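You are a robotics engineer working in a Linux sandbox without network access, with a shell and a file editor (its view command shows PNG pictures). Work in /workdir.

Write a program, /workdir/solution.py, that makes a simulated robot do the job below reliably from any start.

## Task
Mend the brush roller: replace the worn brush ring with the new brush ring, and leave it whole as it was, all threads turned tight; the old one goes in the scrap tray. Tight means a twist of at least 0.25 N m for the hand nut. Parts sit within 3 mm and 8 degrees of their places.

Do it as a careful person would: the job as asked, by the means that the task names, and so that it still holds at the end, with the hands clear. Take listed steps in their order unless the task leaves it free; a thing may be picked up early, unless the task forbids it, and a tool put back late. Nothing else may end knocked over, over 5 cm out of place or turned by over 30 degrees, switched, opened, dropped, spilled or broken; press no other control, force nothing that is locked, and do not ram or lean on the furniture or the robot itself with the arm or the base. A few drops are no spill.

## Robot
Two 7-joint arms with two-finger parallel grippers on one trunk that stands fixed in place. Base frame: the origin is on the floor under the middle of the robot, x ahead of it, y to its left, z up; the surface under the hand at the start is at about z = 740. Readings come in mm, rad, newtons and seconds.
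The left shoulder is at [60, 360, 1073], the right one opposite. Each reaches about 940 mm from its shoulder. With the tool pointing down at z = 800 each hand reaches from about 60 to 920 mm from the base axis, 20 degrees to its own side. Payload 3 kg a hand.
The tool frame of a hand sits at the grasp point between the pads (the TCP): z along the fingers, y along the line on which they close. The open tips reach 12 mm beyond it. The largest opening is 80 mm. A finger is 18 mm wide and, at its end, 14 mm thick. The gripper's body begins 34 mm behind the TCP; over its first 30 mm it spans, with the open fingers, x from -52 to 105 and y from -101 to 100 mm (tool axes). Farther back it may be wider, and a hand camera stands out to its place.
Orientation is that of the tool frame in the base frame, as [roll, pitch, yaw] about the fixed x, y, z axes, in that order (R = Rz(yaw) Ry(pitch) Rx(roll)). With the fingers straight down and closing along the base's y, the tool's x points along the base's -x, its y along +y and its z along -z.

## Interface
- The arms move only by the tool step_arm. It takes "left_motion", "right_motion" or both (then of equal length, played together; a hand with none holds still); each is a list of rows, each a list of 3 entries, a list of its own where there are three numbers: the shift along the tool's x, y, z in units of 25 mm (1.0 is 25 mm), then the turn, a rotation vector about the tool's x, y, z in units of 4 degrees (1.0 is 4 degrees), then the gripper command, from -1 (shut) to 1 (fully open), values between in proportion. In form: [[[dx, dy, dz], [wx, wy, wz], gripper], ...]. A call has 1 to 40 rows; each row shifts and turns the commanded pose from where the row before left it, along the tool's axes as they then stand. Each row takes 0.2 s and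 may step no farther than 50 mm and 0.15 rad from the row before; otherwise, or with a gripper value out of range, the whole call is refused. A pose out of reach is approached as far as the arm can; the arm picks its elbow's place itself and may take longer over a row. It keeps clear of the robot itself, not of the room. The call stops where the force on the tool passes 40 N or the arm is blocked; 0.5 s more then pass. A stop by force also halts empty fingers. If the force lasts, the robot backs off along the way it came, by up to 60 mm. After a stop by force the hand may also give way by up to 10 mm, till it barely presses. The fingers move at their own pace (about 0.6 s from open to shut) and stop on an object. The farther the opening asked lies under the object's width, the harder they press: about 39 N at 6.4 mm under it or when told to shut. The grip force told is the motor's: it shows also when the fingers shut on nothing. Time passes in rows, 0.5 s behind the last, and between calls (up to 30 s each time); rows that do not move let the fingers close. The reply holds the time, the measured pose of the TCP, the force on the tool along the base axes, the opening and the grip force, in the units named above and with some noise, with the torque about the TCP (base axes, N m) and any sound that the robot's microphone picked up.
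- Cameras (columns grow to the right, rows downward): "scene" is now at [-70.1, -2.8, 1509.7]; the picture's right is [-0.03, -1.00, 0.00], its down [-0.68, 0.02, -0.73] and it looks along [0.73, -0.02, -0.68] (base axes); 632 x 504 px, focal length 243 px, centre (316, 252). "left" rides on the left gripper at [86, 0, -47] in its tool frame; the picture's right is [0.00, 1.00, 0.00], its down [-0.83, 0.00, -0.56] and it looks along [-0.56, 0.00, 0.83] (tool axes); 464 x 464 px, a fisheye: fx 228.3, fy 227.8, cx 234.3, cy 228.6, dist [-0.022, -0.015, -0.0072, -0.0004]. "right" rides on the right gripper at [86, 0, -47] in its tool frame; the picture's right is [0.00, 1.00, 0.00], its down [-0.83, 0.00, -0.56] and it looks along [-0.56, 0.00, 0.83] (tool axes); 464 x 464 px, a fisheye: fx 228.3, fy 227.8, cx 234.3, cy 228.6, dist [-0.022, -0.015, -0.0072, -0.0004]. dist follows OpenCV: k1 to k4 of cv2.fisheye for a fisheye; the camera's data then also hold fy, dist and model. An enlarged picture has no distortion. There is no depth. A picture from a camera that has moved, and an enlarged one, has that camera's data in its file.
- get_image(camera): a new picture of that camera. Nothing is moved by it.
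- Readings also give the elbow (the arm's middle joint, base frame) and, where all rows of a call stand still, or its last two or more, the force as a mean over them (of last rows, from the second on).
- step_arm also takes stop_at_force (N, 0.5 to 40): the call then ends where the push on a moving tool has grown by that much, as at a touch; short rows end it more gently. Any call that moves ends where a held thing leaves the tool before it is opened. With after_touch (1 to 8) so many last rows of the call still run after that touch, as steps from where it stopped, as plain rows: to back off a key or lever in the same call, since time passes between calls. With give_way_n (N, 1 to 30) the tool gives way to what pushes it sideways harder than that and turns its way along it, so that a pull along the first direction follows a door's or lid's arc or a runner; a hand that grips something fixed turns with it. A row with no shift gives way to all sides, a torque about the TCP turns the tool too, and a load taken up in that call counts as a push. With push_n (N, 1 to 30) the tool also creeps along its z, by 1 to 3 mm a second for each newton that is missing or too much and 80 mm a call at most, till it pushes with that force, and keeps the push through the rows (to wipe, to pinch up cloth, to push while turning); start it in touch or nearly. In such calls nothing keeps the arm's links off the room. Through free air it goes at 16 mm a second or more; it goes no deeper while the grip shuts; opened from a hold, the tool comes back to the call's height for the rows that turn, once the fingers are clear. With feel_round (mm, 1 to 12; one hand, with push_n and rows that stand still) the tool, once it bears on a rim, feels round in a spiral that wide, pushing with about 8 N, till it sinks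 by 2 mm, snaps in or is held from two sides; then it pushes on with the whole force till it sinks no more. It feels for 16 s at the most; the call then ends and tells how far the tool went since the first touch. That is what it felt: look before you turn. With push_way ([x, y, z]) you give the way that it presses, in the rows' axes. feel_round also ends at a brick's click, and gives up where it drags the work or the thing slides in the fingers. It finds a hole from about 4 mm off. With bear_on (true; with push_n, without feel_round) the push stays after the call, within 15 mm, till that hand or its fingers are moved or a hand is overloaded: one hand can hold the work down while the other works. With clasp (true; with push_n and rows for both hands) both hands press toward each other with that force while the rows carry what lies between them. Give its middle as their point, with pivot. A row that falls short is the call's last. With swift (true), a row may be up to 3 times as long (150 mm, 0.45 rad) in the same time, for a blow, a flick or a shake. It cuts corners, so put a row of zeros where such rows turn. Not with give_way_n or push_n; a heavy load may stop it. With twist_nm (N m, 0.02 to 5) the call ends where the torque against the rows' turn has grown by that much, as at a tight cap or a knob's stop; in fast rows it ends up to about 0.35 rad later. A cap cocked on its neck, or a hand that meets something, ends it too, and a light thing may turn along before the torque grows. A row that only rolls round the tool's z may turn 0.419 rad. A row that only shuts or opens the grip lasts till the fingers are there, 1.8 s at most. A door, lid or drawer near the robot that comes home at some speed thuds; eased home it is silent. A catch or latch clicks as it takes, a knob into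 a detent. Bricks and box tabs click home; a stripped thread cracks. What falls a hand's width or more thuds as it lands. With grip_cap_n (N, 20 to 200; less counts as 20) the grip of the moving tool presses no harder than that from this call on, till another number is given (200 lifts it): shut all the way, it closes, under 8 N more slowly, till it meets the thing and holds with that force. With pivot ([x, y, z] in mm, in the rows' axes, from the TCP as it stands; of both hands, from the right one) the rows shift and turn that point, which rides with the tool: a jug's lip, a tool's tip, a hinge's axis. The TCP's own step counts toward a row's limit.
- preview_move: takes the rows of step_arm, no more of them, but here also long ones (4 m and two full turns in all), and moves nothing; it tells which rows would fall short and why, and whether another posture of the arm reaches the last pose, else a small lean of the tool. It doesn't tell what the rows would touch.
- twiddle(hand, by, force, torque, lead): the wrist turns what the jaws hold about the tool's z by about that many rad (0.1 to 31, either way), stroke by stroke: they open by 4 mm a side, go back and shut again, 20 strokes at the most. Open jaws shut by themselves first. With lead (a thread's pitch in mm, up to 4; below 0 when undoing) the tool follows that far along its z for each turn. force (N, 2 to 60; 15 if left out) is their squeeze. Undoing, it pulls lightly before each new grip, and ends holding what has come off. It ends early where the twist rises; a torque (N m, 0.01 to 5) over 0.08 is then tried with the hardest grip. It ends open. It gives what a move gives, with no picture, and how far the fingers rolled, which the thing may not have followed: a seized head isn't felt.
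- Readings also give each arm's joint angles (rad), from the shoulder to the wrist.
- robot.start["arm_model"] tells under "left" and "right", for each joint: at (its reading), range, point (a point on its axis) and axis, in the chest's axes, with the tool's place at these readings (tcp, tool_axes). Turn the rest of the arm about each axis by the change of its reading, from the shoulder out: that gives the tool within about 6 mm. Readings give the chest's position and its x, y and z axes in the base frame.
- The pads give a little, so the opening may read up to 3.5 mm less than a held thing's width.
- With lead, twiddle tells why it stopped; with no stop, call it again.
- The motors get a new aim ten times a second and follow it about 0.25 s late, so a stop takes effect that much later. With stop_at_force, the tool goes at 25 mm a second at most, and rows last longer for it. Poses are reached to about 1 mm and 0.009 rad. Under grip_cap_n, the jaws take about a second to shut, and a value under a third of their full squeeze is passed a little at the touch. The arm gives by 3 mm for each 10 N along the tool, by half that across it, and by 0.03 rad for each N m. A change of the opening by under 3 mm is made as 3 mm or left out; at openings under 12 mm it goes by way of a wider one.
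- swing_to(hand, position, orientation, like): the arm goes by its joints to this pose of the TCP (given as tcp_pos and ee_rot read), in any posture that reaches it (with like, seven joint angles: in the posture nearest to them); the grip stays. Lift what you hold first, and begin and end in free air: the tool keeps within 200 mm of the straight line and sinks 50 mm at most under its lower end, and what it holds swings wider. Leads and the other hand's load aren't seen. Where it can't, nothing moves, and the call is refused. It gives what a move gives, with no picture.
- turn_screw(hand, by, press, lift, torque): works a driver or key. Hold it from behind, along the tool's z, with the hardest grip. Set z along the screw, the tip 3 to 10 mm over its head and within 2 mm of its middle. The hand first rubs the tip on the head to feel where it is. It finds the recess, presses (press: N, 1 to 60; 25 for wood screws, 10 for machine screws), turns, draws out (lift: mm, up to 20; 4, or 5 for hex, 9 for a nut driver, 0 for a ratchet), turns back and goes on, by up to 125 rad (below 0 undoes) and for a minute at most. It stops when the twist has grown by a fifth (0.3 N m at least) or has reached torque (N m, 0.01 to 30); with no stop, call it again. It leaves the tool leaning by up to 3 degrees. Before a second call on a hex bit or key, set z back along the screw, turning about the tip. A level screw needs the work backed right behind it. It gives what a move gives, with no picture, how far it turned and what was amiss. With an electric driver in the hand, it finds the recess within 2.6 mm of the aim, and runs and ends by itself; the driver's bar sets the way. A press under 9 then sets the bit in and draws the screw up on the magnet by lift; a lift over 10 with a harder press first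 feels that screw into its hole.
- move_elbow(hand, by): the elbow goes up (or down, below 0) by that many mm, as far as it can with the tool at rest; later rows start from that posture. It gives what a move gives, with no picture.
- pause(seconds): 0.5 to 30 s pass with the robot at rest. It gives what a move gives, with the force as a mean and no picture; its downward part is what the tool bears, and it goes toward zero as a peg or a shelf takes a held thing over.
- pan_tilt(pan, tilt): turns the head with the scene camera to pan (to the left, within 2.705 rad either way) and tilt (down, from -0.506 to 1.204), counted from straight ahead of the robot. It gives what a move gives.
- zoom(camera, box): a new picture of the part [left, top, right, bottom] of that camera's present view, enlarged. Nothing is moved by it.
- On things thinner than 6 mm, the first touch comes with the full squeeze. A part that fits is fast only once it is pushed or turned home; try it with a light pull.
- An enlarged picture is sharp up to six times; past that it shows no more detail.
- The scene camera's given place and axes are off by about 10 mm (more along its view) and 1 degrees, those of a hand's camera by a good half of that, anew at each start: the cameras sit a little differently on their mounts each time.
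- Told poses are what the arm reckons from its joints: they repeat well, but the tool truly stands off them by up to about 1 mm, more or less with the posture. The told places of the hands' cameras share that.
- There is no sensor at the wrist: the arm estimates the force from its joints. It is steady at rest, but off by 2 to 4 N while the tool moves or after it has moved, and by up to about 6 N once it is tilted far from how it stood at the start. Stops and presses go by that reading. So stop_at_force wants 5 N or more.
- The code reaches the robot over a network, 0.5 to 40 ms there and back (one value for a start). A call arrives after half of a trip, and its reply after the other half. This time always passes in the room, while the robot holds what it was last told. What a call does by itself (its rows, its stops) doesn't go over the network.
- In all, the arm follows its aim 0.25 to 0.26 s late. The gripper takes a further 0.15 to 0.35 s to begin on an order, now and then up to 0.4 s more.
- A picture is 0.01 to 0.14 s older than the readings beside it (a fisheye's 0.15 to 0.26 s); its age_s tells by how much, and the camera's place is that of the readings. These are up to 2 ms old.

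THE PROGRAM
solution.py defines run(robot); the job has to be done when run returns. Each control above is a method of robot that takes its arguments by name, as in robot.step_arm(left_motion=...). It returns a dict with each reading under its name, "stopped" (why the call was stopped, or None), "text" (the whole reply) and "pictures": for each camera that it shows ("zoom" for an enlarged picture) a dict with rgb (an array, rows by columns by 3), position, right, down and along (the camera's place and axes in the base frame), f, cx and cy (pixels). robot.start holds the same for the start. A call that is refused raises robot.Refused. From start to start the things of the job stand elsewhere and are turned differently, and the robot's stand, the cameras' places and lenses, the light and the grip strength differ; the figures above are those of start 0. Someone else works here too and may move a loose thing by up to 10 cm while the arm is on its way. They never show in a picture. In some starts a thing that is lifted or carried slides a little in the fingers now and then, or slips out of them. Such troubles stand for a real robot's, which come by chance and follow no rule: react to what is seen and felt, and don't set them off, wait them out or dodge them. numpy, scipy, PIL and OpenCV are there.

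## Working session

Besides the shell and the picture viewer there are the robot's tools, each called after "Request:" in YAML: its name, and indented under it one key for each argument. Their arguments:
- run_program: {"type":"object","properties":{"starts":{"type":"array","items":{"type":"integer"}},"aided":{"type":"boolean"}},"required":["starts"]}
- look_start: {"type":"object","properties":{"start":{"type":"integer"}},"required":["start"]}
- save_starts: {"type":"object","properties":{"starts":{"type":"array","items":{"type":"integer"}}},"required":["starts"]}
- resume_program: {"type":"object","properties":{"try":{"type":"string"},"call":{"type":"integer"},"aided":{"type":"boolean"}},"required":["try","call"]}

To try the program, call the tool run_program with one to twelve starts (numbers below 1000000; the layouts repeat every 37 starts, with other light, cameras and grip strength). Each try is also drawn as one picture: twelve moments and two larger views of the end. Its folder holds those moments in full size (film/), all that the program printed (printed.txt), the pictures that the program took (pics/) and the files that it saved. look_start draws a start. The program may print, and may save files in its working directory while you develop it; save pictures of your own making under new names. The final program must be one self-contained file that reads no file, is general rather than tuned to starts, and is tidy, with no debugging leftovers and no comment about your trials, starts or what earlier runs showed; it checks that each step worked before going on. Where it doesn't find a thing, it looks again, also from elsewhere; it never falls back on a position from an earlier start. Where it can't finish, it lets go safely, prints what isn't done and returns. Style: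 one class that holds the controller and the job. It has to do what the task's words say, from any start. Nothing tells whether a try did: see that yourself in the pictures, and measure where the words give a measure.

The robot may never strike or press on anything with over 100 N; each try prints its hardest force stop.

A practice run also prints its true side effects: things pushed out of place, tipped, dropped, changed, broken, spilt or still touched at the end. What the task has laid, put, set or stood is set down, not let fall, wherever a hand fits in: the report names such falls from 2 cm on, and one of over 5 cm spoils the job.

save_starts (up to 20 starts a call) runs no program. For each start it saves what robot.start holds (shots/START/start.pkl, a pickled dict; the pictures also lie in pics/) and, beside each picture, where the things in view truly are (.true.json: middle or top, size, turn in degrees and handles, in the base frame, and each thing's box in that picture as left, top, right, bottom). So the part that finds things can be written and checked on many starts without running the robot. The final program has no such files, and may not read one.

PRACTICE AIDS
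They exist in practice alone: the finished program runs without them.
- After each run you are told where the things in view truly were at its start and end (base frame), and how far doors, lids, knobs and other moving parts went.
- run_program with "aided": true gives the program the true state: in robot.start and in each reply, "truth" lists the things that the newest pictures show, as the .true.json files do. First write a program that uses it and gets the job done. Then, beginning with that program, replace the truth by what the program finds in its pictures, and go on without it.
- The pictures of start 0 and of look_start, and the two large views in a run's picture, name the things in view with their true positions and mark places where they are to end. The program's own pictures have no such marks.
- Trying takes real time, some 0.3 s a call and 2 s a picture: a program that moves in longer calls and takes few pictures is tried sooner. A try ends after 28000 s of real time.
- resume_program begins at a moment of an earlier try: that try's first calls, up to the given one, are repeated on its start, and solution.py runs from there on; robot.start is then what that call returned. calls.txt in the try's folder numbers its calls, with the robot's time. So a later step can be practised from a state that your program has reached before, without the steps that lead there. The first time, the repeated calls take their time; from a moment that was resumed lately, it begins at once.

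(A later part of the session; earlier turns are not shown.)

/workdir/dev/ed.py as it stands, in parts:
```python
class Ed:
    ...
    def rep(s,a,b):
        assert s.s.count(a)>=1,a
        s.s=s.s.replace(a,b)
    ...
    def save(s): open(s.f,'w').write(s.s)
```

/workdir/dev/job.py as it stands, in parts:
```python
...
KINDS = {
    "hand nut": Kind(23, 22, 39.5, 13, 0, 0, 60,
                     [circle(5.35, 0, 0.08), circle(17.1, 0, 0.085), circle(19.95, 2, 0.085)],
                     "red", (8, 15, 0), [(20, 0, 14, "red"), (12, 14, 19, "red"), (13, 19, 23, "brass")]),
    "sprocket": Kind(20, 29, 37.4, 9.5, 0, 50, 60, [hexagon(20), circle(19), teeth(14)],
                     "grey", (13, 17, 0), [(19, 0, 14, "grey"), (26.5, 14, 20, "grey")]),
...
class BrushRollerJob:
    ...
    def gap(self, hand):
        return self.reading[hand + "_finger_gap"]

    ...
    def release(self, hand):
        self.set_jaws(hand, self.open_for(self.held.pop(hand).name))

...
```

```bash
cd /workdir && sed -n 900,1303p dev/job.py
```

```text
        solid = self.fit_solid(views[::len(views) // 4 + 1], name, top) if len(views) > 1 else None
        if solid is None or solid.score < 0.4:
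            return False
        angle = np.linalg.norm(solid.tilt)
        axis = rotation(np.radians([*solid.tilt, 0]))[:, 2]
        side, place = name, solid
        if angle > 105:
            side = self.sides(name)[-1]
            place = solid._replace(top=solid.top - kind.height * axis, tilt=solid.tilt * (1 - 180 / angle))
        if np.linalg.norm(place.tilt) < 35:
            view = min(views, key=lambda view: apart(view.origin, place.top))
            closer = self.best_side(name, lambda side: max(
                (self.refine(view, side, place._replace(yaw=yaw), "xyzwt") for yaw in range(0, 60, 15)),
                key=lambda fit: fit.score))
            side, place = closer if closer[1].score > 0.5 else (side, place)
        self.lying[side] = place
        return True

    def search(self, name, near):
        """Looks for a part on the bench from one place after another, ever farther from a point."""
        tried = []
        lookouts = square(near, 540, 180).reshape(-1, 3)
        for lookout in sorted(lookouts, key=lambda point: apart(point, near)):
            on_bench = apart(self.bare[self.bare[:, 2] > 0], lookout).min() < 100
            hand = on_bench and self.look_down_on(lookout, TRAVEL)
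            for point in self.candidates(hand, name, lookout) if hand else ():
                if all(apart(point, earlier) > 25 for earlier in tried):
                    tried.append(point)
                    if self.examine(name, point):
                        return
        raise Trouble(f"the {name} is nowhere to be seen")

    # ------------------------------------------------------------------ handling parts

    def downward_grips(self, name, place, hands=SIDE):
        """The ways to take a level part from above, the plainest first."""
        for room in (12, 2):
            for lean in (35, 45) if KINDS[name].offset else (0, 20, 35, -20, -35):
                for hand in sorted(hands, key=lambda hand: -SIDE[hand] * place.top[1]):
                    plain = self.plain_heading(hand, lean)
                    square_on = plain + wrap(place.yaw - plain, 60)
                    for turn in sorted(range(-105, 226, 15), key=lambda t: (t % 60 != 0, abs(t))):
                        heading = square_on - turn * SIDE[hand]
                        if self.fits(hand, name, place.top, heading, lean, room=room):
                            yield hand, heading, lean

    def grasp(self, name, place, hand, heading, lean, tilt=0.0):
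        """Comes down on a part and shuts the jaws on it."""
        goal = self.grip_stance(hand, name, place.top, heading, lean, tilt)
        self.set_jaws(hand, self.open_for(name))
        self.travel(raised(goal, 60))
        self.move(goal, STEADY, TOUCH)
        if self.stance(hand).point[2] < goal.point[2] + 3:
            self.set_jaws(hand, 0)
            if abs(self.gap(hand) - KINDS[name].width) < 4:
                self.held[hand] = Hold(name, lean - tilt, place.yaw - heading)
                self.lying.pop(name, None)
                return
            self.set_jaws(hand, self.open_for(name))
        self.rise(hand, goal.point[2] + 60)
        self.lying.pop(name, None)
        self.check_neighbours(place.top)
        self.lose(name, place.top, "was missed by the jaws")

    def pick_up(self, name, hands=SIDE):
        """Takes a level part from above; gives the hand that holds it."""
        for _ in range(3):
            grip = next(self.downward_grips(name, self.lying[name], hands), None)
            if grip is None:
                break
            place = self.inspect(name, *grip)
            closer = next(self.downward_grips(name, place, [grip[0]]), None)
            if closer:
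                self.grasp(name, place, *closer)
                return grip[0]
        raise Trouble(f"the {name} is out of reach")

    def release(self, hand):
        self.set_jaws(hand, self.open_for(self.held.pop(hand).name))

    def set_down(self, top, hand, heading, lean):
        """Carries the held part until its top is at a point and lets go; False if that is taken."""
        name = self.held[hand].name
        goal = self.grip_stance(hand, name, top, heading, lean)
        self.travel(raised(goal, 50))
        if self.move(raised(goal, 10), STEADY, TOUCH):
            self.move(raised(goal, -4), SLOW, TOUCH)
        landed = self.stance(hand).point[2] < goal.point[2] + 12
        if landed:
            self.release(hand)
            self.lying[name] = Place(top)
        self.rise(hand, goal.point[2] + 75)
        if landed:
            self.inspect(name, hand, heading, lean)
        return landed

    def park(self, hand):
        """Lays the held part upright on the bench, where and how it is best taken up again."""
        name, slant, yaw = self.held[hand]
        kind, lean = KINDS[name], float(np.clip(slant, -25, max(55, KINDS[name].lean)))
        if apart(self.stance(hand).point, self.shaft.top) < 15:
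            self.rise(hand, self.bench + STUD_TOP + kind.height + 3, STEADY, 20)
        plain = self.plain_heading(hand, lean)
        heading = plain + wrap(self.shaft.yaw - yaw - plain, kind.period)
        taker, later = (self.tray_grip()[0], 0) if name == "worn ring" else (self.worker, kind.lean)
        for grips in ([(taker, self.plain_heading(taker, later), later)], []):
            for spot in self.free_spots(name, self.shaft.top - [150, 0, 0]):
                if all(self.fits(grip[0], name, spot, *grip[1:]) for grip in [(hand, heading, lean)] + grips):
                    if self.set_down(spot, hand, heading, lean):
                        return
                    self.bare[apart(self.bare, spot) < kind.radius + 70, 2] = 1
                    raise Trouble(f"something is in the way where the {name} was to go")
        raise Trouble(f"there is no room to lay the {name}")

    def stand_up(self, name):
        """Takes a part that lies askew and lays it down level."""
        place, kind = self.lying[name], KINDS[name]
        angle, toward = np.linalg.norm(place.tilt), np.degrees(np.arctan2(place.tilt[0], -place.tilt[1]))
        slants = (35, 45) if kind.offset else sorted(range(-30, 81 if kind.radius < 30 else 61, 10), key=abs)
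        for room, slant, hand, sign in product((12, 2), slants, (self.worker, other(self.worker)), (1, -1)):
            heading = -245 * SIDE[hand] + wrap(toward + 90 - 90 * sign + 245 * SIDE[hand], 360)
            grip = (heading, sign * angle + slant, sign * angle)
            if -40 < grip[1] < 75 and self.fits(hand, name, place.top, *grip, room):
                self.use(hand)
                self.grasp(name, place, hand, *grip)
                return self.park(hand)
        if angle > 25:
            raise Trouble(f"the {name} lies where it cannot be gripped")
        self.lying[name] = Place(place.top, place.yaw)
        self.park(self.pick_up(name))

    def meeting(self, giver, taken):
        """The stances in which a hand offers its part with a level axis and the other takes it."""
        given, slant, _ = self.held[giver]
        taker, end = other(giver), np.array([0, SIDE[giver] * KINDS[taken].height / 2, 0])
        spots = list(islice(self.free_spots(taken, np.array([480.0, 0.0])), 0, 80, 4))
        for height, spot in product((150, 200, TRAVEL), spots):
            middle = np.r_[spot[:2], self.bench + height]
            offer = self.grip_stance(giver, given, middle + end, -270 * SIDE[giver], slant - 90, -90)
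            take = self.grip_stance(taker, taken, middle - end, -90 * SIDE[taker], 90, 90)
            if all(self.can_take(drawn_back(stance, back)) for stance in (offer, take) for back in (0, 80)):
                return offer, take
        raise Trouble(f"there is no room to turn the {taken} over")

    def turn_over(self, given, taken):
        """Passes a part from one hand to the other, which lays it down the other way up."""
        giver = self.pick_up(given)
        taker = other(giver)
        offer, take = self.meeting(giver, taken)
        self.travel(offer)
        self.set_jaws(taker, self.open_for(taken))
        self.travel(drawn_back(take, 80))
        if self.move(take, STEADY, TOUCH):
            self.set_jaws(taker, 0)
        keeper = taker if abs(self.gap(taker) - KINDS[taken].width) < 4 else giver
        if keeper == taker:
            self.release(giver)
            self.held[taker] = Hold(taken, 0.0, 0.0)
        else:
            self.set_jaws(taker, 80)
        leaver = self.stance(other(keeper))
        self.go(leaver._replace(point=leaver.point + [0, 90 * SIDE[leaver.hand], 0]), STEADY)
        self.retire(leaver.hand)
        self.park(keeper)

    def recover(self):
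        """Empties the hands, finds what has gone astray and sets it the right way up."""
        for hand in list(self.held):
            self.park(hand)
        for _ in range(12):
            askew = [name for name, place in self.lying.items() if np.linalg.norm(place.tilt) > 6]
            upturned = [name for name in self.lying if name.startswith(UPTURNED)]
            if self.lost:
                name, near = next(iter(self.lost.items()))
                for hand in SIDE:
                    self.rise(hand, min(self.stance(hand).point[2] + 30, self.bench + TRAVEL), STEADY, 15)
                    self.set_jaws(hand, 80)
                if name != self.topmost or apart(near, self.shaft.top) > 90 or not self.find_on_shaft(name):
                    self.search(name, near)
                del self.lost[name]
            elif askew:
                self.stand_up(askew[0])
            elif upturned:
                self.turn_over(upturned[0], upturned[0].removeprefix(UPTURNED))
            else:
                return
        raise Trouble("the parts on the bench cannot be put in order")

    def attempt(self, step, *arguments):
        """Repeats a step until it works; each step can begin from wherever its part is."""
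        for left in reversed(range(TRIES)):
            try:
                self.recover()
                return step(*arguments)
            except Trouble as trouble:
                if not left:
                    raise
                print("trying again:", trouble)

    # ------------------------------------------------------------------ steps of the job

    def twiddle(self, until, **options):
        """Turns the nut stroke by stroke; True once the robot gives the awaited reason to stop."""
        hand = self.worker
        for _ in range(4):
            self.reading = self.robot.twiddle(hand=hand, force=30, **options)
            self.aim[hand] = self.measured_pose(hand)
            self.opening[hand] = 0.0 if self.reading[hand + "_finger_force"] > 5 else self.gap(hand)
            if until in (self.reading["stopped"] or ""):
                return True
        return False

    def unscrew(self, place):
        hand, name = self.worker, "hand nut"
        if self.nut_axis is None:
            self.nut_axis = place.top[:2]
        heading = self.over_shaft(name).heading + wrap(place.yaw, 60)
        self.set_jaws(hand, self.open_for(name))
        self.go(self.grip_stance(hand, name, place.top, heading, 0), STEADY, TOUCH)
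        if not self.twiddle("come off", by=-31, lead=-PITCH):
            raise Trouble("the hand nut does not come off")
        self.set_jaws(hand, 0)
        self.held[hand] = Hold(name, 0.0, 0.0)

    def work_on(self, name):
        self.topmost, self.stack = name, self.seat(name)[2] - self.bench

    def take_off(self, name):
        """Takes the topmost part off the shaft and lays it on the bench."""
        self.work_on(name)
        if name in self.lying:
            return
        place = self.find_on_shaft(name)
        if place is None:
            self.lose(name, self.shaft.top, "is not seen on the roller")
        if abs(place.top[2] - self.seat(name)[2]) < 3.5:
            place = self.sight(self.worker, name, self.seat(name)) or place
        if name == "hand nut":
            self.unscrew(place)
        else:
            self.grasp(name, place._replace(yaw=self.shaft.yaw), self.worker, *self.over_shaft(name)[2:])
        self.park(self.worker)

    def measure_shaft(self):
        self.use(self.worker)
        self.travel(self.over_shaft("shaft", STUD_TOP + 25))
        place = self.sight(self.worker, "shaft", self.shaft.top, 8)
        if place is None:
            raise Trouble("the shaft's tip is not seen")
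        self.shaft = place

    def tray_grip(self, hands=SIDE):
        for grip in self.downward_grips("worn ring", Place(self.tray.top + up(RING_HEIGHT)), hands):
            return grip
        raise Trouble("no hand reaches the scrap tray")

    def look_for_tray(self, hand, heading, lean):
        """Finds the tray anew with a hand's camera, or else with the head's."""
        behind = self.tray.top - 50 * spin(heading)[:, 0]
        stance = Stance(hand, np.r_[behind[:2], self.bench + TRAVEL], heading, lean)
        self.travel(stance if self.can_take(stance) else at_height(stance._replace(point=self.tray.top),
                                                                   self.bench + TRAVEL))
        tray = self.find_tray(self.snap(hand), self.tray.top, 280)
        if tray is None:
            self.retire(hand)
            tray = self.find_tray(self.snap("scene"), self.tray.top, 400)
        if tray is None:
            raise Trouble("the scrap tray is not seen")
        self.tray = tray

    def scrap(self):
        """Lays the worn ring in the scrap tray."""
        name = "worn ring"
        hand, heading, lean = self.tray_grip()
        if not any(self.downward_grips(name, self.lying[name], [hand])):
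            self.park(self.pick_up(name))
        self.pick_up(name, [hand])
        lean = self.held[hand].slant
        self.look_for_tray(hand, heading, lean)
        top = self.tray.top + up(RING_HEIGHT)
        headings = [heading - turn * SIDE[hand] for turn in sorted(range(-90, 181, 15), key=abs)]
        heading = next((h for h in headings if self.fits(hand, name, top, h, lean, room=6)), None)
        if heading is None or not self.set_down(top, hand, heading, lean):
            raise Trouble("the worn ring does not go into the scrap tray")
        self.look_for_tray(hand, heading, lean)
        inside = (self.lying[name].top - self.tray.top) @ spin(self.tray.yaw)
        if np.abs(inside[:2]).max() > min(TRAY[:2]) / 2 - 30:
            raise Trouble("the worn ring is not in the scrap tray")

    def grip_heading(self, name):
        """A heading for taking a loose part so that it will fit the shaft; None if there is none."""
        kind, place = KINDS[name], self.lying[name]
        first = self.over_shaft(name).heading + wrap(place.yaw - self.shaft.yaw, kind.period)
        for turn in (0, 60, -60, 120) if kind.period else (0, 20, -20, 45, 70):
            heading = first - turn * SIDE[self.worker]
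            if self.fits(self.worker, name, place.top, heading, kind.lean):
                return heading
        return None

    def take_up(self, name):
        """Takes a loose part in the grip with which it goes on the shaft."""
        hand, lean = self.worker, KINDS[name].lean
        for _ in range(4):
            heading = self.grip_heading(name)
            if heading is None:
                self.park(self.pick_up(name))
                continue
            place = self.inspect(name, hand, heading, lean)
            heading = self.grip_heading(name)
            if heading is not None:
                return self.grasp(name, place, hand, heading, lean)
        raise Trouble(f"the {name} cannot be taken up")

    def line_up(self, name):
        """Brings the held part over the shaft's tip; gives the stance in which it will be seated."""
        hand, kind = self.worker, KINDS[name]
        self.travel(self.over_shaft(name))
        now = self.stance(hand)
        bite = self.grip_stance(hand, name, np.zeros(3), now.heading, now.lean).point
        place = self.sight(hand, name, now.point - bite, 10, "xyzwt")
        if place is None or np.linalg.norm(place.tilt) > 4:
            raise Trouble(f"the {name} has shifted in the fingers")
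        position, axes = self.measured_pose(hand)
        offset = position + GRIP_AHEAD * axes[:, 2] - place.top
        turn = wrap(self.shaft.yaw - place.yaw, kind.period)
        seat = self.seat(name) if kind.lean else np.r_[self.nut_axis, self.seat(name)[2]]
        goal = now._replace(point=seat + spin(turn) @ offset, heading=now.heading + turn)
        self.go(at_height(goal, self.bench + STUD_TOP + kind.height + 8))
        return goal

    def slide_on(self, name):
        """Lowers the held part down the shaft and lets go of it on its seat."""
        hand, tip = self.worker, self.bench + STUD_TOP + KINDS[name].height
        for _ in range(2):
            goal = self.line_up(name)
            entered = at_height(goal, max(tip - 36, goal.point[2] + 5))
            if self.move(entered, SLOW, TOUCH) and self.move(raised(goal, 5), STEADY, TOUCH):
                self.move(raised(goal, -3), SLOW, TOUCH)
            if self.stance(hand).point[2] < goal.point[2] + 5:
                return self.release(hand)
            self.rise(hand, tip + 3, STEADY, 20)
        raise Trouble(f"the {name} does not go down the shaft")

    def screw_on(self):
        """Sets the held nut on the stud and turns it until it is tight."""
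        hand, goal = self.worker, self.line_up("hand nut")
        self.move(raised(goal, 5), SLOW, 6)
        if self.stance(hand).point[2] > goal.point[2] + 13:
            self.hold_still(hand, 3, push_n=8, feel_round=4)
            self.aim[hand] = self.measured_pose(hand)
            self.check_hold(hand)
        if self.stance(hand).point[2] > goal.point[2] + 13:
            raise Trouble("the hand nut does not find the stud")
        del self.held[hand]
        if not self.twiddle("torque", by=31, lead=PITCH, torque=NUT_TORQUE):
            raise Trouble("the hand nut does not get tight")

    def put_on(self, name):
        """Takes a loose part and fits it in its place on the roller."""
        self.work_on(name)
        if name not in self.lying:
            if name != "hand nut" and self.is_seated(name):
                return
            self.take_off(name)
        self.take_up(name)
        if name == "hand nut":
            self.screw_on()
        else:
            self.slide_on(name)
        if not self.is_seated(name):
            raise Trouble(f"the {name} is not seen in its place")

    def let_go(self):
        """Leaves nothing in the hands and takes them out of the way."""
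        for hand in list(self.held):
            with suppress(Trouble, self.robot.Refused):
                self.park(hand)
        for hand in SIDE:
            with suppress(Trouble, self.robot.Refused):
                if hand in self.held:
                    self.move(at_height(self.stance(hand), self.bench + 8), STEADY, TOUCH)
                    self.release(hand)
            with suppress(Trouble, self.robot.Refused):
                self.set_jaws(hand, 80)
                self.retire(hand)

    def run(self):
        steps = [("find the roller, the new ring and the tray", self.get_bearings)]
        steps += [(f"take off the {name}", self.take_off, name) for name in STACK]
        steps += [("measure the shaft", self.measure_shaft), ("scrap the worn ring", self.scrap)]
        steps += [(f"put on the {name}", self.put_on, name) for name in ["new ring"] + STACK[-2::-1]]
        try:
            while steps:
                self.attempt(*steps[0][1:])
                steps.pop(0)
            print("done: the roller has its new ring and the worn one is in the scrap tray")
        except (Trouble, self.robot.Refused) as trouble:
            print(f"stopped, as {trouble}; not done:", ", ".join(step[0] for step in steps))
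        finally:
            self.let_go()


def run(robot):
    BrushRollerJob(robot).run()
```

```bash
cd /workdir && cat dev/wrap.py dev/mk.sh && ls runs/022_start1 runs/022_start1/film && tail -30 runs/022_start1/calls.txt | cut -c1-260
```

```text
# ---------------------------------------------------------------- dev logging (not in the final file)
import time, traceback, pickle
np.set_printoptions(precision=1, suppress=True)
_LOG = []
_print = print


def log(*a):
    _LOG.append(" ".join(str(x) for x in a))


def print(*a):
    log("PRINT", *a); _print(*a)


TN = {"top ring": "brush ring", "new ring": "brush ring", "worn ring": "worn brush ring", "shaft": "brush roller"}


class Proxy:
    def __init__(s, robot):
        s._r = robot; s.start = robot.start; s.Refused = robot.Refused; s.n = 0; s.truth = robot.start.get("truth"); s.clock = 0; s.pic = None

    def __getattr__(s, k):
        f = getattr(s._r, k)

        def call(**kw):
            r = f(**kw); s.n += 1
            s.clock = r.get("clock", s.clock)
            if r.get("truth"): s.truth = r["truth"]
            if "left the tool" in (r.get("stopped") or ""): log("   SLIP at", r["left_tcp_pos"], r["right_tcp_pos"], r["left_finger_gap"], r["right_finger_gap"])
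            if r.get("stopped"): log(f"   [{s.n} t={s.clock:.0f}] {k} stopped: {r['stopped']}")
            for line in r.get("text", "").split("\n"):
                if "sound" in line.lower() or "heard" in line.lower(): log(f"   [{s.n}] {line}")
            return r
        return call


def true_near(robot, name, top):
    best = None
    for t in robot.truth or []:
        if t["name"].startswith(TN.get(name.removeprefix(UPTURNED), name.removeprefix(UPTURNED))) and "centre" in t:
            c = np.array(t["centre"], float) + [0, 0, KINDS[name].height / 2]
            if best is None or np.linalg.norm(c - top) < np.linalg.norm(best[0] - top): best = (c, t.get("yaw"), t.get("tilt"))
    return best


def logged(name):
    f = getattr(BrushRollerJob, name)

    def g(self, *a, **k):
        t0 = time.process_time()
        log(f"[{self.robot.n} t={self.robot.clock:.0f}] {name}", *[x for x in a if not isinstance(x, (View, Place, list))])
        try:
            r = f(self, *a, **k)
        except Trouble as e:
            log(f"      {name} TROUBLE {e}"); raise
        if name in ("calibrate",) and r is not None: log("      ->", r, "mount", self.mount_error[a[0]] * [1, 1, 1, 57.3, 57.3, 57.3], "true", true_near(self.robot, a[1], r))
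        if name == "sight":
            tr = true_near(self.robot, a[1], a[2] if r is None else r.top)
            if r is None: log("      -> None; true", tr)
            else: log(f"      -> {r.top} yaw {r.yaw:.1f} tilt {r.tilt} score {r.score:.2f}", "" if tr is None else f"ERR {r.top - tr[0]} yawerr {wrap(r.yaw - (tr[1] or 0) - 90, KINDS[a[1]].period):.1f} truetilt {tr[2]}", f"cpu {time.process_time() - t0:.1f}")
        if name in ("meeting", "fit_solid", "examine", "candidates"): log("      ->", r, f"cpu {time.process_time() - t0:.1f}")
        if name == "look_for_tray": log("      ->", self.tray, [(t["top"], t["yaw"]) for t in self.robot.truth or [] if t["name"] == "scrap tray" and "top" in t])
        if name in ("search", "find_on_shaft", "examine"): log("      truth:", [(t["name"], t.get("centre"), t.get("tilt")) for t in self.robot.truth or [] if t["name"] == TN.get(a[0], a[0])])
        if name == "grasp": log("      gap", [self.gap(h) for h in SIDE])
        return r
    g.__name__ = name
    setattr(BrushRollerJob, name, g)


for _n in "calibrate sight grasp set_down take_off scrap put_on inspect measure_shaft survey search find_on_shaft unscrew screw_on slide_on line_up turn_over meeting stand_up fit_solid examine candidates park pick_up look_for_tray check_neighbours get_bearings".split():
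    if hasattr(BrushRollerJob, _n): logged(_n)


RESUME = None
_attempt = BrushRollerJob.attempt


def attempt(self, step, *a, **k):
    state = {x: y for x, y in self.__dict__.items() if x != "robot"}
    state["lying"] = {n: tuple(p) for n, p in self.lying.items()}
    for x in ("shaft", "tray"): state[x] = tuple(state[x] or ())
    state["reading"] = {x: y for x, y in self.reading.items() if x != "pictures"}
    if step.__name__ != "get_bearings":
        log(f"STATE {self.robot.n} {step.__name__} {a}")
        if not _SAVED: pickle.dump(self.robot.start, open("start.pkl", "wb")); _SAVED.append(1)
        pickle.dump(state, open(f"state_{self.robot.n}.pkl", "wb"))
    return _attempt(self, step, *a, **k)


_SAVED = []
BrushRollerJob.attempt = attempt
_seen = {}
_init = Trouble.__init__


def _count(self, text):
    _init(self, text)
    _seen[text] = _seen.get(text, 0) + 1
    if _seen[text] > (1 if "nut is not seen in its place" in text else 3): raise KeyboardInterrupt(text)


Trouble.__init__ = _count


def resumed(p, run, n):
    p.start = pickle.load(open(f"/workdir/runs/{run}/start.pkl", "rb")); p.n = n
    j = BrushRollerJob(p)
    j.__dict__.update(pickle.load(open(f"/workdir/runs/{run}/state_{n}.pkl", "rb")))
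    j.lying = {k: Place(*v) for k, v in j.lying.items()}; j.shaft = Place(*j.shaft); j.tray = Place(*j.tray)
    return j


def run(robot):
    p = Proxy(robot)
    try:
        if "experiment" in globals(): experiment(p)
        else: BrushRollerJob(p).run()
    except BaseException:
        print(traceback.format_exc()[-500:])
    print("END", p.n, "calls, clock", p.clock, "cpu", round(time.process_time()))
    open("log.txt", "w").write("\n".join(_LOG) + "\n")
#!/bin/sh
cd /workdir && cat dev/job.py dev/wrap.py $1 > solution.py && python3 -c "import solution"
runs/022_start1:
calls.txt
film
film.png
log.txt
pics
printed.txt
solution.py
start.pkl
state_27.pkl
state_47.pkl
state_67.pkl
state_87.pkl

runs/022_start1/film:
00_0s.png
01_7s.png
02_25s.png
03_31s.png
04_43s.png
05_61s.png
06_199s.png
07_276s.png
08_307s.png
09_323s.png
10_362s.png
11_389s.png
81 344.7 s step_arm
82 346.0 s step_arm
83 347.7 s step_arm
84 349.5 s step_arm
85 350.4 s step_arm
86 352.2 s step_arm
87 352.2 s zoom
88 354.7 s step_arm
89 357.2 s step_arm
90 357.3 s zoom
91 357.6 s zoom
92 359.1 s step_arm
93 360.1 s step_arm
94 361.6 s step_arm
95 364.9 s step_arm
96 367.0 s step_arm
97 368.1 s step_arm
98 369.4 s step_arm
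99 370.5 s step_arm
100 371.6 s step_arm
101 372.8 s step_arm
102 373.9 s step_arm
103 375.0 s step_arm
104 376.2 s step_arm
105 377.3 s step_arm
106 378.5 s step_arm
107 379.7 s step_arm
108 381.9 s step_arm
109 383.6 s step_arm
110 389.1 s step_arm
```

View /workdir/runs/022_start1/film.png

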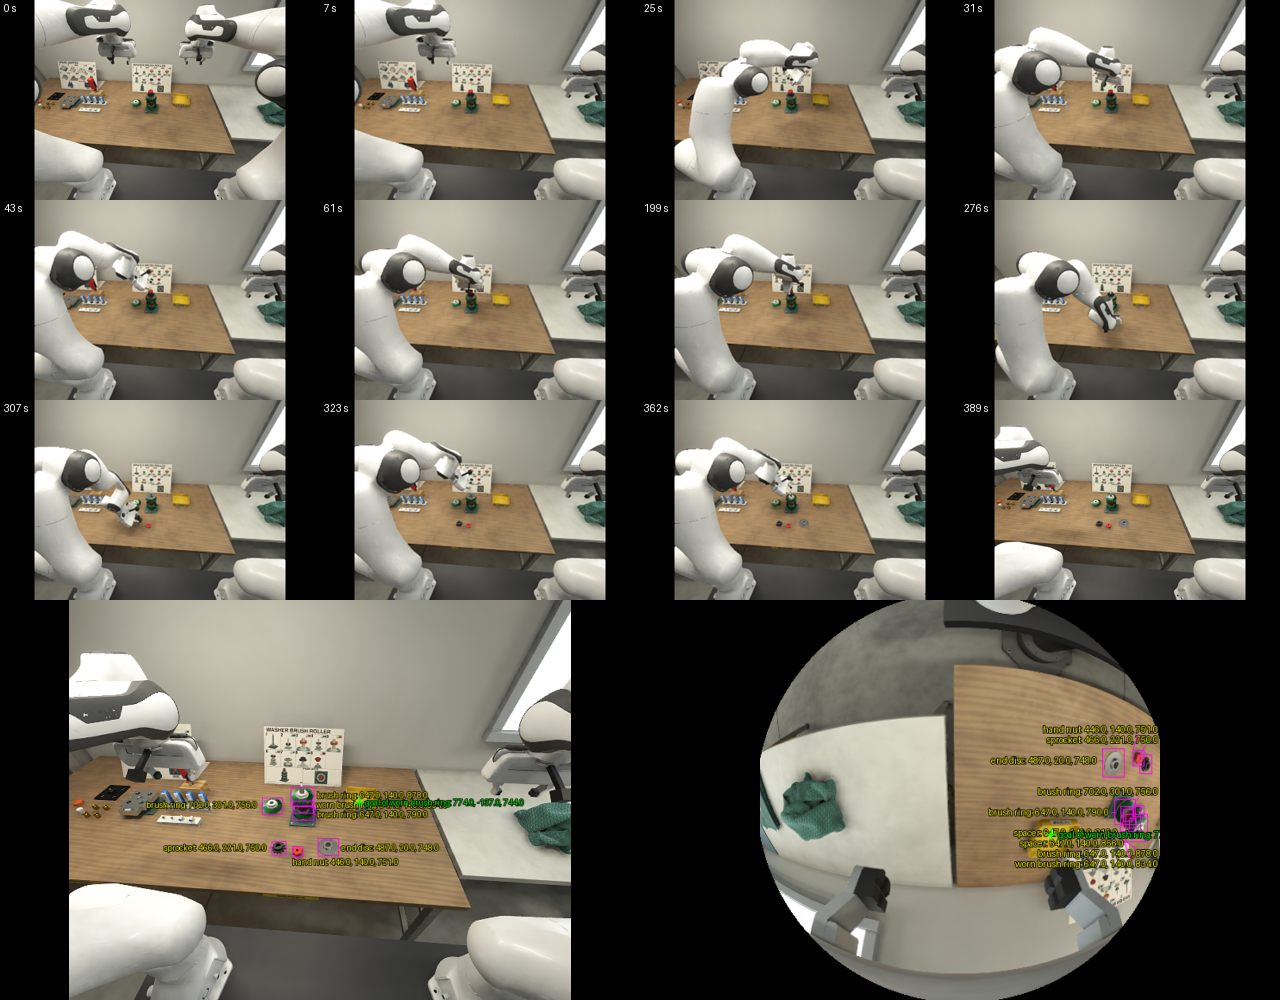

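```bash
cd /workdir && cp dev/job.py dev/job_v4.py && python3 - <<'EOF'
import sys; sys.path.insert(0,'dev')
from ed import Ed
e=Ed()
e.rep('''        if hold and self.gap(hand) < KINDS[hold.name].width - 5:
            del self.held[hand]
''','''        if hold and (self.gap(hand) < KINDS[hold.name].width - 5
                     or "left the tool" in (self.reading["stopped"] or "")):
            self.release(hand)
''')
e.save()
EOF
dev/mk.sh; cat dev/ed.py; ls dev
```

```text
class Ed:
    def __init__(s,f='dev/job.py'): s.f=f; s.s=open(f).read()
    def rep(s,a,b):
        assert s.s.count(a)>=1,a
        s.s=s.s.replace(a,b)
    def cut(s,a,b,new):
        i=s.s.index(a); k=s.s.index(b,i)
        s.s=s.s[:i]+new+s.s[k:]
    def save(s): open(s.f,'w').write(s.s)
base.py
cat.py
coarse.py
ed.py
grid.py
job.py
job_v1.py
job_v2.py
job_v3.py
job_v4.py
kin.py
mk.sh
off.py
rect.py
t_coarse.py
wrap.py
x1.py
x2.py
x3.py
```

Request:
run_program:
  starts: [1,4,5,6]
  aided: true

```text
start 1: the program ran to its end; ended at 952 s after 469 calls; force stops 0; side effects: none; picture: runs/023_start1/film.png
truly, at the start (base frame, mm): brush ring middle [647.0, 140.0, 790.0], turned -90.0 degrees; brush ring middle [702.0, 301.0, 756.0], turned -113.0 degrees; brush ring middle [647.0, 140.0, 878.0], turned -90.0 degrees; end disc middle [647.0, 140.0, 902.0], turned -90.0 degrees; sprocket middle [647.0, 140.0, 920.0], turned -90.0 degrees; hand nut middle [647.0, 140.0, 941.0], turned -90.0 degrees; worn brush ring middle [647.0, 140.0, 834.0], turned -90.0 degrees; scrap tray top [774.0, -137.0, 744.0], turned -92.0 degrees
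truly, at the end (base frame, mm): brush ring middle [647.0, 140.0, 790.0], turned -90.0 degrees; brush ring middle [647.0, 140.0, 834.0], turned -94.0 degrees; brush ring middle [647.0, 141.0, 878.0], turned -91.0 degrees; end disc middle [647.0, 141.0, 902.0], turned -91.0 degrees; sprocket middle [466.0, 219.0, 750.0], turned -90.0 degrees; hand nut middle [446.0, 139.0, 751.0], turned -92.0 degrees; worn brush ring middle [776.0, -136.0, 760.0], turned -90.0 degrees; scrap tray top [774.0, -137.0, 744.0], turned -92.0 degrees
trying again: the end disc was missed by the jaws
trying again: the worn ring slipped out of the fingers
trying again: the end disc is not seen in its place
trying again: the end disc was missed by the jaws
trying again: the end disc is not seen in its place
trying again: the end disc was missed by the jaws
ed by the jaws")
    ~~~~~~~~~^^^^^^^^^^^^^^^^^^^^^^^^^^^^^^^^^^^^^^^^^^^
  File "solution.py", line 307, in lose
    raise Trouble(f"the {name} {how}")
          ~~~~~~~^^^^^^^^^^^^^^^^^^^^^
  File "solution.py", line 1406, in _count
    if _seen[text] > (1 if "nut is not seen in its place" in text else 3): raise KeyboardInterrupt(text)
                                                                           ^^^^^^^^^^^^^^^^^^^^^^^^^^^^^
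KeyboardInterrupt: the end disc was missed by the jaws

END 469 calls, clock 951.7 cpu 35

start 4: the program ran to its end; ended at 1005 s after 367 calls; force stops 0; side effects: none; picture: runs/023_start4/film.png
truly, at the start (base frame, mm): brush ring middle [697.0, -10.0, 790.0], turned -90.0 degrees; brush ring middle [690.0, 252.0, 756.0], turned -100.0 degrees; brush ring middle [697.0, -10.0, 878.0], turned -90.0 degrees; end disc middle [697.0, -10.0, 902.0], turned -90.0 degrees; sprocket middle [697.0, -10.0, 920.0], turned -90.0 degrees; hand nut middle [697.0, -10.0, 941.0], turned -90.0 degrees; worn brush ring middle [697.0, -10.0, 834.0], turned -90.0 degrees; scrap tray top [669.0, -285.0, 744.0], turned -86.0 degrees
truly, at the end (base frame, mm): brush ring middle [697.0, -10.0, 790.0], turned -90.0 degrees; brush ring middle [697.0, -10.0, 834.0], turned -89.0 degrees; brush ring middle [697.0, -10.0, 878.0], turned -89.0 degrees; end disc middle [697.0, -10.0, 902.0], turned -90.0 degrees; sprocket middle [697.0, -10.0, 920.0], turned -90.0 degrees; hand nut middle [697.0, -10.0, 941.0], turned 31.0 degrees; worn brush ring middle [669.0, -285.0, 760.0], turned -90.0 degrees; scrap tray top [669.0, -285.0, 744.0], turned -86.0 degrees; air elbow middle [621.0, 482.0, 764.0], turned -90.0 degrees; air elbow middle [621.0, 530.0, 764.0], turned -90.0 degrees
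trying again: the hand nut is not where it lay
done: the roller has its new ring and the worn one is in the scrap tray
END 367 calls, clock 1005.5 cpu 25

start 5: the program ran to its end; ended at 1076 s after 560 calls; force stops 0; side effects: none; picture: runs/023_start5/film.png
truly, at the start (base frame, mm): brush ring middle [597.0, -10.0, 790.0], turned -90.0 degrees; brush ring middle [649.0, 204.0, 756.0], turned -148.0 degrees; brush ring middle [597.0, -10.0, 878.0], turned -90.0 degrees; end disc middle [597.0, -10.0, 902.0], turned -90.0 degrees; sprocket middle [597.0, -10.0, 920.0], turned -90.0 degrees; hand nut middle [597.0, -10.0, 941.0], turned -90.0 degrees; worn brush ring middle [597.0, -10.0, 834.0], turned -90.0 degrees; scrap tray top [639.0, -270.0, 744.0], turned -91.0 degrees; scrap tray middle [639.0, -270.0, 757.0], turned -91.0 degrees
truly, at the end (base frame, mm): brush ring middle [597.0, -10.0, 790.0], turned -90.0 degrees; brush ring middle [597.0, -9.0, 834.0], turned -151.0 degrees; brush ring middle [597.0, -10.0, 878.0], turned -91.0 degrees; end disc middle [597.0, -9.0, 902.0], turned -90.0 degrees; sprocket middle [417.0, -89.0, 750.0], turned -90.0 degrees; hand nut middle [417.0, -9.0, 751.0], turned 88.0 degrees; worn brush ring middle [641.0, -268.0, 760.0], turned -94.0 degrees; scrap tray top [639.0, -270.0, 744.0], turned -91.0 degrees; air elbow middle [521.0, 482.0, 764.0], turned -90.0 degrees; air elbow middle [521.0, 530.0, 764.0], turned -90.0 degrees; soft finger middle [616.0, 458.0, 797.0], turned -90.0 degrees; soft finger middle [616.0, 516.0, 797.0], turned -90.0 degrees; electric cross screwdriver middle [716.0, 560.0, 899.0], turned -90.0 degrees; soft finger middle [616.0, 574.0, 797.0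], turned -90.0 degrees; screw and elbow holder middle [527.0, 550.0, 748.0], turned -90.0 degrees; way bar (green end pushed in: it drives in; red: o middle [711.0, 560.0, 848.0], slid to 5.0 (shut -5.0, open 5.0)
truly, parts that move: way bar (green end pushed in: it drives in; red: o slides from -5 (shut) to 5 (open) mm: 5 at the start, 5 to 5 on the way, 5 at the end
trying again: the end disc slipped out of the fingers
trying again: the end disc is not seen in its place
trying again: the end disc is not seen in its place
trying again: the end disc slipped out of the fingers
trying again: the end disc is not seen in its place
trying again: the end disc slipped out of the fingers
 in g
    r = f(self, *a, **k)
  File "solution.py", line 1271, in put_on
    raise Trouble(f"the {name} is not seen in its place")
          ~~~~~~~^^^^^^^^^^^^^^^^^^^^^^^^^^^^^^^^^^^^^^^^
  File "solution.py", line 1406, in _count
    if _seen[text] > (1 if "nut is not seen in its place" in text else 3): raise KeyboardInterrupt(text)
                                                                           ^^^^^^^^^^^^^^^^^^^^^^^^^^^^^
KeyboardInterrupt: the end disc is not seen in its place

END 560 calls, clock 1076.3 cpu 38

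start 6: the program ran to its end; ended at 982 s after 357 calls; force stops 0; side effects: none; picture: runs/023_start6/film.png
truly, at the start (base frame, mm): brush ring middle [647.0, 40.0, 790.0], turned -90.0 degrees; brush ring middle [633.0, 228.0, 756.0], turned -159.0 degrees; brush ring middle [647.0, 40.0, 878.0], turned -90.0 degrees; end disc middle [647.0, 40.0, 902.0], turned -90.0 degrees; sprocket middle [647.0, 40.0, 920.0], turned -90.0 degrees; hand nut middle [647.0, 40.0, 941.0], turned -90.0 degrees; worn brush ring middle [647.0, 40.0, 834.0], turned -90.0 degrees; scrap tray top [759.0, -225.0, 744.0], turned -116.0 degrees
truly, at the end (base frame, mm): brush ring middle [647.0, 40.0, 790.0], turned -90.0 degrees; brush ring middle [647.0, 40.0, 834.0], turned 150.0 degrees; brush ring middle [647.0, 41.0, 878.0], turned -90.0 degrees; end disc middle [647.0, 41.0, 902.0], turned -83.0 degrees; sprocket middle [647.0, 40.0, 920.0], turned -90.0 degrees; hand nut middle [647.0, 40.0, 941.0], turned -141.0 degrees; worn brush ring middle [762.0, -228.0, 760.0], turned -94.0 degrees; scrap tray top [759.0, -225.0, 744.0], turned -116.0 degrees; air elbow middle [571.0, 532.0, 764.0], turned -90.0 degrees; air elbow middle [571.0, 580.0, 764.0], turned -90.0 degrees; soft finger middle [666.0, 508.0, 797.0], turned -90.0 degrees; soft finger middle [666.0, 566.0, 797.0], turned -90.0 degrees
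truly, parts that move: way bar (green end pushed in: it drives in; red: o slides from -5 (shut) to 5 (open) mm: 5 at the start, 5 to 5 on the way, 5 at the end
trying again: the top ring is not seen in its place
trying again: the sprocket slipped out of the fingers
done: the roller has its new ring and the worn one is in the scrap tray
END 357 calls, clock 982.4 cpu 25
```

```bash
cd /workdir && grep -n "end disc" -A2 runs/023_start1/log.txt | grep -v "^--" | cut -c1-200 | head -120
```

```text
35:STATE 65 take_off ('end disc',)
36:[65 t=317] take_off end disc
37:[65 t=317] find_on_shaft end disc
38:[67 t=322] sight left end disc [646.1 139.8 911.9] 6 xyzw
39-      -> [646.1 139.7 905.6] yaw 0.0 tilt [0. 0.] score 0.78 ERR [-0.9 -0.3 -4.4] yawerr 0.0 truetilt 0 cpu 0.1
40:[68 t=322] sight left end disc [646.1 139.8 920.9] 6 xyzw
41-      -> [646.1 140.  908.1] yaw 0.0 tilt [0. 0.] score 0.76 ERR [-0.9 -0.  -1.9] yawerr 0.0 truetilt 0 cpu 0.1
42:[69 t=322] sight left end disc [646.1 139.8 929.9] 6 xyzw
43-      -> [645.9 139.7 905.6] yaw 0.0 tilt [0. 0.] score 0.78 ERR [-1.1 -0.3 -4.4] yawerr 0.0 truetilt 0 cpu 0.1
44:[70 t=322] sight left end disc [646.1 139.8 938.9] 6 xyzw
45-      -> [648.8 140.7 941.1] yaw 0.0 tilt [0. 0.] score 0.25 ERR [ 1.8  0.7 31.1] yawerr 0.0 truetilt 0 cpu 0.1
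46:[71 t=322] sight left end disc [646.1 139.8 947.9] 6 xyzw
47-      -> None; true (array([647., 140., 910.]), -90.0, 0)
48:[72 t=322] sight left end disc [646.1 139.8 956.9] 6 xyzw
49-      -> None; true (array([647., 140., 910.]), -90.0, 0)
50:[73 t=322] sight left end disc [646.1 139.8 965.9] 6 xyzw
51-      -> None; true (array([647., 140., 910.]), -90.0, 0)
52:      truth: [('end disc', [647.0, 140.0, 902.0], 0)]
53:[74 t=322] grasp end disc left -90.0 50
54-   [78 t=331] step_arm stopped: stopped in row 14 (left hand): the force on the tool changed by as much as was asked; the commanded pose now lies on the row's line, as far along as the tool got
55-[79 t=332] check_neighbours [646.1 139.7 905.6]
62:      grasp TROUBLE the end disc was missed by the jaws
63:      take_off TROUBLE the end disc was missed by the jaws
64:PRINT trying again: the end disc was missed by the jaws
65:[85 t=339] find_on_shaft end disc
66:[86 t=342] sight left end disc [646.1 139.8 911.9] 6 xyzw
67-      -> [645.8 140.1 905.1] yaw 0.0 tilt [0. 0.] score 0.77 ERR [-1.2  0.1 -4.9] yawerr 0.0 truetilt 0 cpu 0.1
68:[87 t=342] sight left end disc [646.1 139.8 920.9] 6 xyzw
69-      -> [645.7 140.3 908.1] yaw 0.0 tilt [0. 0.] score 0.80 ERR [-1.3  0.3 -1.9] yawerr 0.0 truetilt 0 cpu 0.1
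70:      truth: [('end disc', [647.0, 140.0, 902.0], 0)]
71:[88 t=342] take_off end disc
72:[88 t=342] find_on_shaft end disc
73:[89 t=343] sight left end disc [646.1 139.8 911.9] 6 xyzw
74-      -> [645.5 139.9 905.1] yaw 0.0 tilt [0. 0.] score 0.78 ERR [-1.5 -0.1 -4.9] yawerr 0.0 truetilt 0 cpu 0.1
75:[90 t=343] sight left end disc [646.1 139.8 920.9] 6 xyzw
76-      -> [645.7 140.2 908. ] yaw 0.0 tilt [0. 0.] score 0.79 ERR [-1.3  0.2 -2. ] yawerr 0.0 truetilt 0 cpu 0.1
77:      truth: [('end disc', [647.0, 140.0, 902.0], 0)]
78:[91 t=343] grasp end disc left -90.0 50
79-      gap [37.7, 80.0]
80-[96 t=352] park left
82:[104 t=371] inspect end disc left -90.0 50.0
83:[107 t=376] sight left end disc [486.1  19.8 757.9]
84-      -> [485.7  20.7 757.9] yaw 0.0 tilt [0. 0.] score 0.55 ERR [-1.3 -0.3  1.9] yawerr 0.0 truetilt 0 cpu 0.1
85-STATE 108 take_off ('top ring',)
222:STATE 310 put_on ('end disc',)
223:[310 t=777] put_on end disc
224:[310 t=777] inspect end disc left -90.0 50
225:[312 t=782] sight left end disc [485.7  20.7 757.9]
226-      -> [486.   20.4 757.9] yaw 0.0 tilt [0. 0.] score 0.53 ERR [-1.  -0.6  1.9] yawerr 0.0 truetilt 0 cpu 0.1
227:[313 t=782] grasp end disc left -90.0 50
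228-      gap [37.7, 63.4]
229:[319 t=793] slide_on end disc
230:[319 t=793] line_up end disc
231:[321 t=798] sight left end disc [ 645.2  140.5 1002.2] 10 xyzwt
232-      -> [645.1 140.7 997.7] yaw 0.0 tilt [-0.7 -1. ] score 0.74 ERR [-0.9 -0.3 -3.3] yawerr 0.0 truetilt 1 cpu 0.1
233:[327 t=809] find_on_shaft end disc
234:[329 t=812] sight left end disc [646.1 140.  911.9] 6 xyzw
235-      -> [645.5 139.8 905.4] yaw 0.0 tilt [0. 0.] score 0.79 ERR [-1.5 -0.2 -4.6] yawerr 0.0 truetilt 0 cpu 0.1
236:[330 t=812] sight left end disc [646.1 140.  920.9] 6 xyzw
237-      -> [645.6 140.  907.9] yaw 0.0 tilt [0. 0.] score 0.76 ERR [-1.4  0.  -2.1] yawerr 0.0 truetilt 0 cpu 0.1
238:[331 t=812] sight left end disc [646.1 140.  929.9] 6 xyzw
239-      -> [645.5 139.7 905.2] yaw 0.0 tilt [0. 0.] score 0.79 ERR [-1.5 -0.3 -4.8] yawerr 0.0 truetilt 0 cpu 0.1
240:[332 t=812] sight left end disc [646.1 140.  938.9] 6 xyzw
241-      -> [649.5 139.3 941.6] yaw 0.0 tilt [0. 0.] score 0.28 ERR [ 2.5 -0.7 31.6] yawerr 0.0 truetilt 0 cpu 0.1
242:[333 t=812] sight left end disc [646.1 140.  947.9] 6 xyzw
243-      -> None; true (array([647., 140., 910.]), -90.0, 0)
244:[334 t=812] sight left end disc [646.1 140.  956.9] 6 xyzw
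245-      -> None; true (array([647., 140., 910.]), -90.0, 0)
246:[335 t=812] sight left end disc [646.1 140.  965.9] 6 xyzw
247-      -> None; true (array([647., 140., 910.]), -90.0, 0)
248:      truth: [('end disc', [647.0, 140.0, 902.0], 0)]
249:      put_on TROUBLE the end disc is not seen in its place
250:PRINT trying again: the end disc is not seen in its place
251:[336 t=812] put_on end disc
252:[336 t=812] find_on_shaft end disc
253:[337 t=814] sight left end disc [646.1 140.  911.9] 6 xyzw
254-      -> [645.5 139.8 905.3] yaw 0.0 tilt [0. 0.] score 0.79 ERR [-1.5 -0.2 -4.7] yawerr 0.0 truetilt 0 cpu 0.1
255:[338 t=814] sight left end disc [646.1 140.  920.9] 6 xyzw
256-      -> [645.5 139.7 905.2] yaw 0.0 tilt [0. 0.] score 0.79 ERR [-1.5 -0.3 -4.8] yawerr 0.0 truetilt 0 cpu 0.1
257:[339 t=814] sight left end disc [646.1 140.  929.9] 6 xyzw
258-      -> [645.5 139.7 905.3] yaw 0.0 tilt [0. 0.] score 0.78 ERR [-1.5 -0.3 -4.7] yawerr 0.0 truetilt 0 cpu 0.1
259:[340 t=814] sight left end disc [646.1 140.  938.9] 6 xyzw
260-      -> [649.5 138.7 943.7] yaw 0.0 tilt [0. 0.] score 0.28 ERR [ 2.5 -1.3 33.7] yawerr 0.0 truetilt 0 cpu 0.1
261:[341 t=814] sight left end disc [646.1 140.  947.9] 6 xyzw
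262-      -> [649.6 139.  942.1] yaw 0.0 tilt [0. 0.] score 0.27 ERR [ 2.6 -1.  32.1] yawerr 0.0 truetilt 0 cpu 0.1
263:[342 t=814] sight left end disc [646.1 140.  956.9] 6 xyzw
264-      -> None; true (array([647., 140., 910.]), -90.0, 0)
265:[343 t=814] sight left end disc [646.1 140.  965.9] 6 xyzw
266-      -> None; true (array([647., 140., 910.]), -90.0, 0)
267:      truth: [('end disc', [647.0, 140.0, 902.0], 0)]
268:[344 t=814] take_off end disc
269:[344 t=814] find_on_shaft end disc
270:[345 t=816] sight left end disc [646.1 140.  911.9] 6 xyzw
271-      -> [645.5 139.8 905.3] yaw 0.0 tilt [0. 0.] score 0.79 ERR [-1.5 -0.2 -4.7] yawerr 0.0 truetilt 0 cpu 0.1
272:[346 t=816] sight left end disc [646.1 140.  920.9] 6 xyzw
273-      -> [645.5 139.8 905.1] yaw 0.0 tilt [0. 0.] score 0.79 ERR [-1.5 -0.2 -4.9] yawerr 0.0 truetilt 0 cpu 0.1
274:[347 t=816] sight left end disc [646.1 140.  929.9] 6 xyzw
275-      -> [645.5 139.7 905.3] yaw 0.0 tilt [0. 0.] score 0.78 ERR [-1.5 -0.3 -4.7] yawerr 0.0 truetilt 0 cpu 0.1
276:[348 t=816] sight left end disc [646.1 140.  938.9] 6 xyzw
277-      -> [649.5 139.3 941.9] yaw 0.0 tilt [0. 0.] score 0.27 ERR [ 2.5 -0.7 31.9] yawerr 0.0 truetilt 0 cpu 0.1
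278:[349 t=816] sight left end disc [646.1 140.  947.9] 6 xyzw
279-      -> [649.6 138.7 942. ] yaw 0.0 tilt [0. 0.] score 0.28 ERR [ 2.6 -1.3 32. ] yawerr 0.0 truetilt 0 cpu 0.1
280:[350 t=816] sight left end disc [646.1 140.  956.9] 6 xyzw
281-      -> None; true (array([647., 140., 910.]), -90.0, 0)
282:[351 t=816] sight left end disc [646.1 140.  965.9] 6 xyzw
283-      -> None; true (array([647., 140., 910.]), -90.0, 0)
284:      truth: [('end disc', [647.0, 140.0, 902.0], 0)]
285:[352 t=816] grasp end disc left -90.0 50
286-   [355 t=823] step_arm stopped: stopped in row 14 (left hand): the force on the tool changed by as much as was asked; the commanded pose now lies on the row's line, as far along as the tool got
287-[356 t=824] check_neighbours [645.5 139.8 905.1]
292:      grasp TROUBLE the end disc was missed by the jaws
293:      take_off TROUBLE the end disc was missed by the jaws
294:      put_on TROUBLE the end disc was missed by the jaws
295:PRINT trying again: the end disc was missed by the jaws
296:[362 t=832] find_on_shaft end disc
297:[363 t=835] sight left end disc [646.1 140.  911.9] 6 xyzw
298-      -> [645.5 140.1 905.4] yaw 0.0 tilt [0. 0.] score 0.77 ERR [-1.5  0.1 -4.6] yawerr 0.0 truetilt 0 cpu 0.1
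299:[364 t=835] sight left end disc [646.1 140.  920.9] 6 xyzw
300-      -> [645.6 140.3 908.1] yaw 0.0 tilt [0. 0.] score 0.81 ERR [-1.4  0.3 -1.9] yawerr 0.0 truetilt 0 cpu 0.1
301:      truth: [('end disc', [647.0, 140.0, 902.0], 0)]
```

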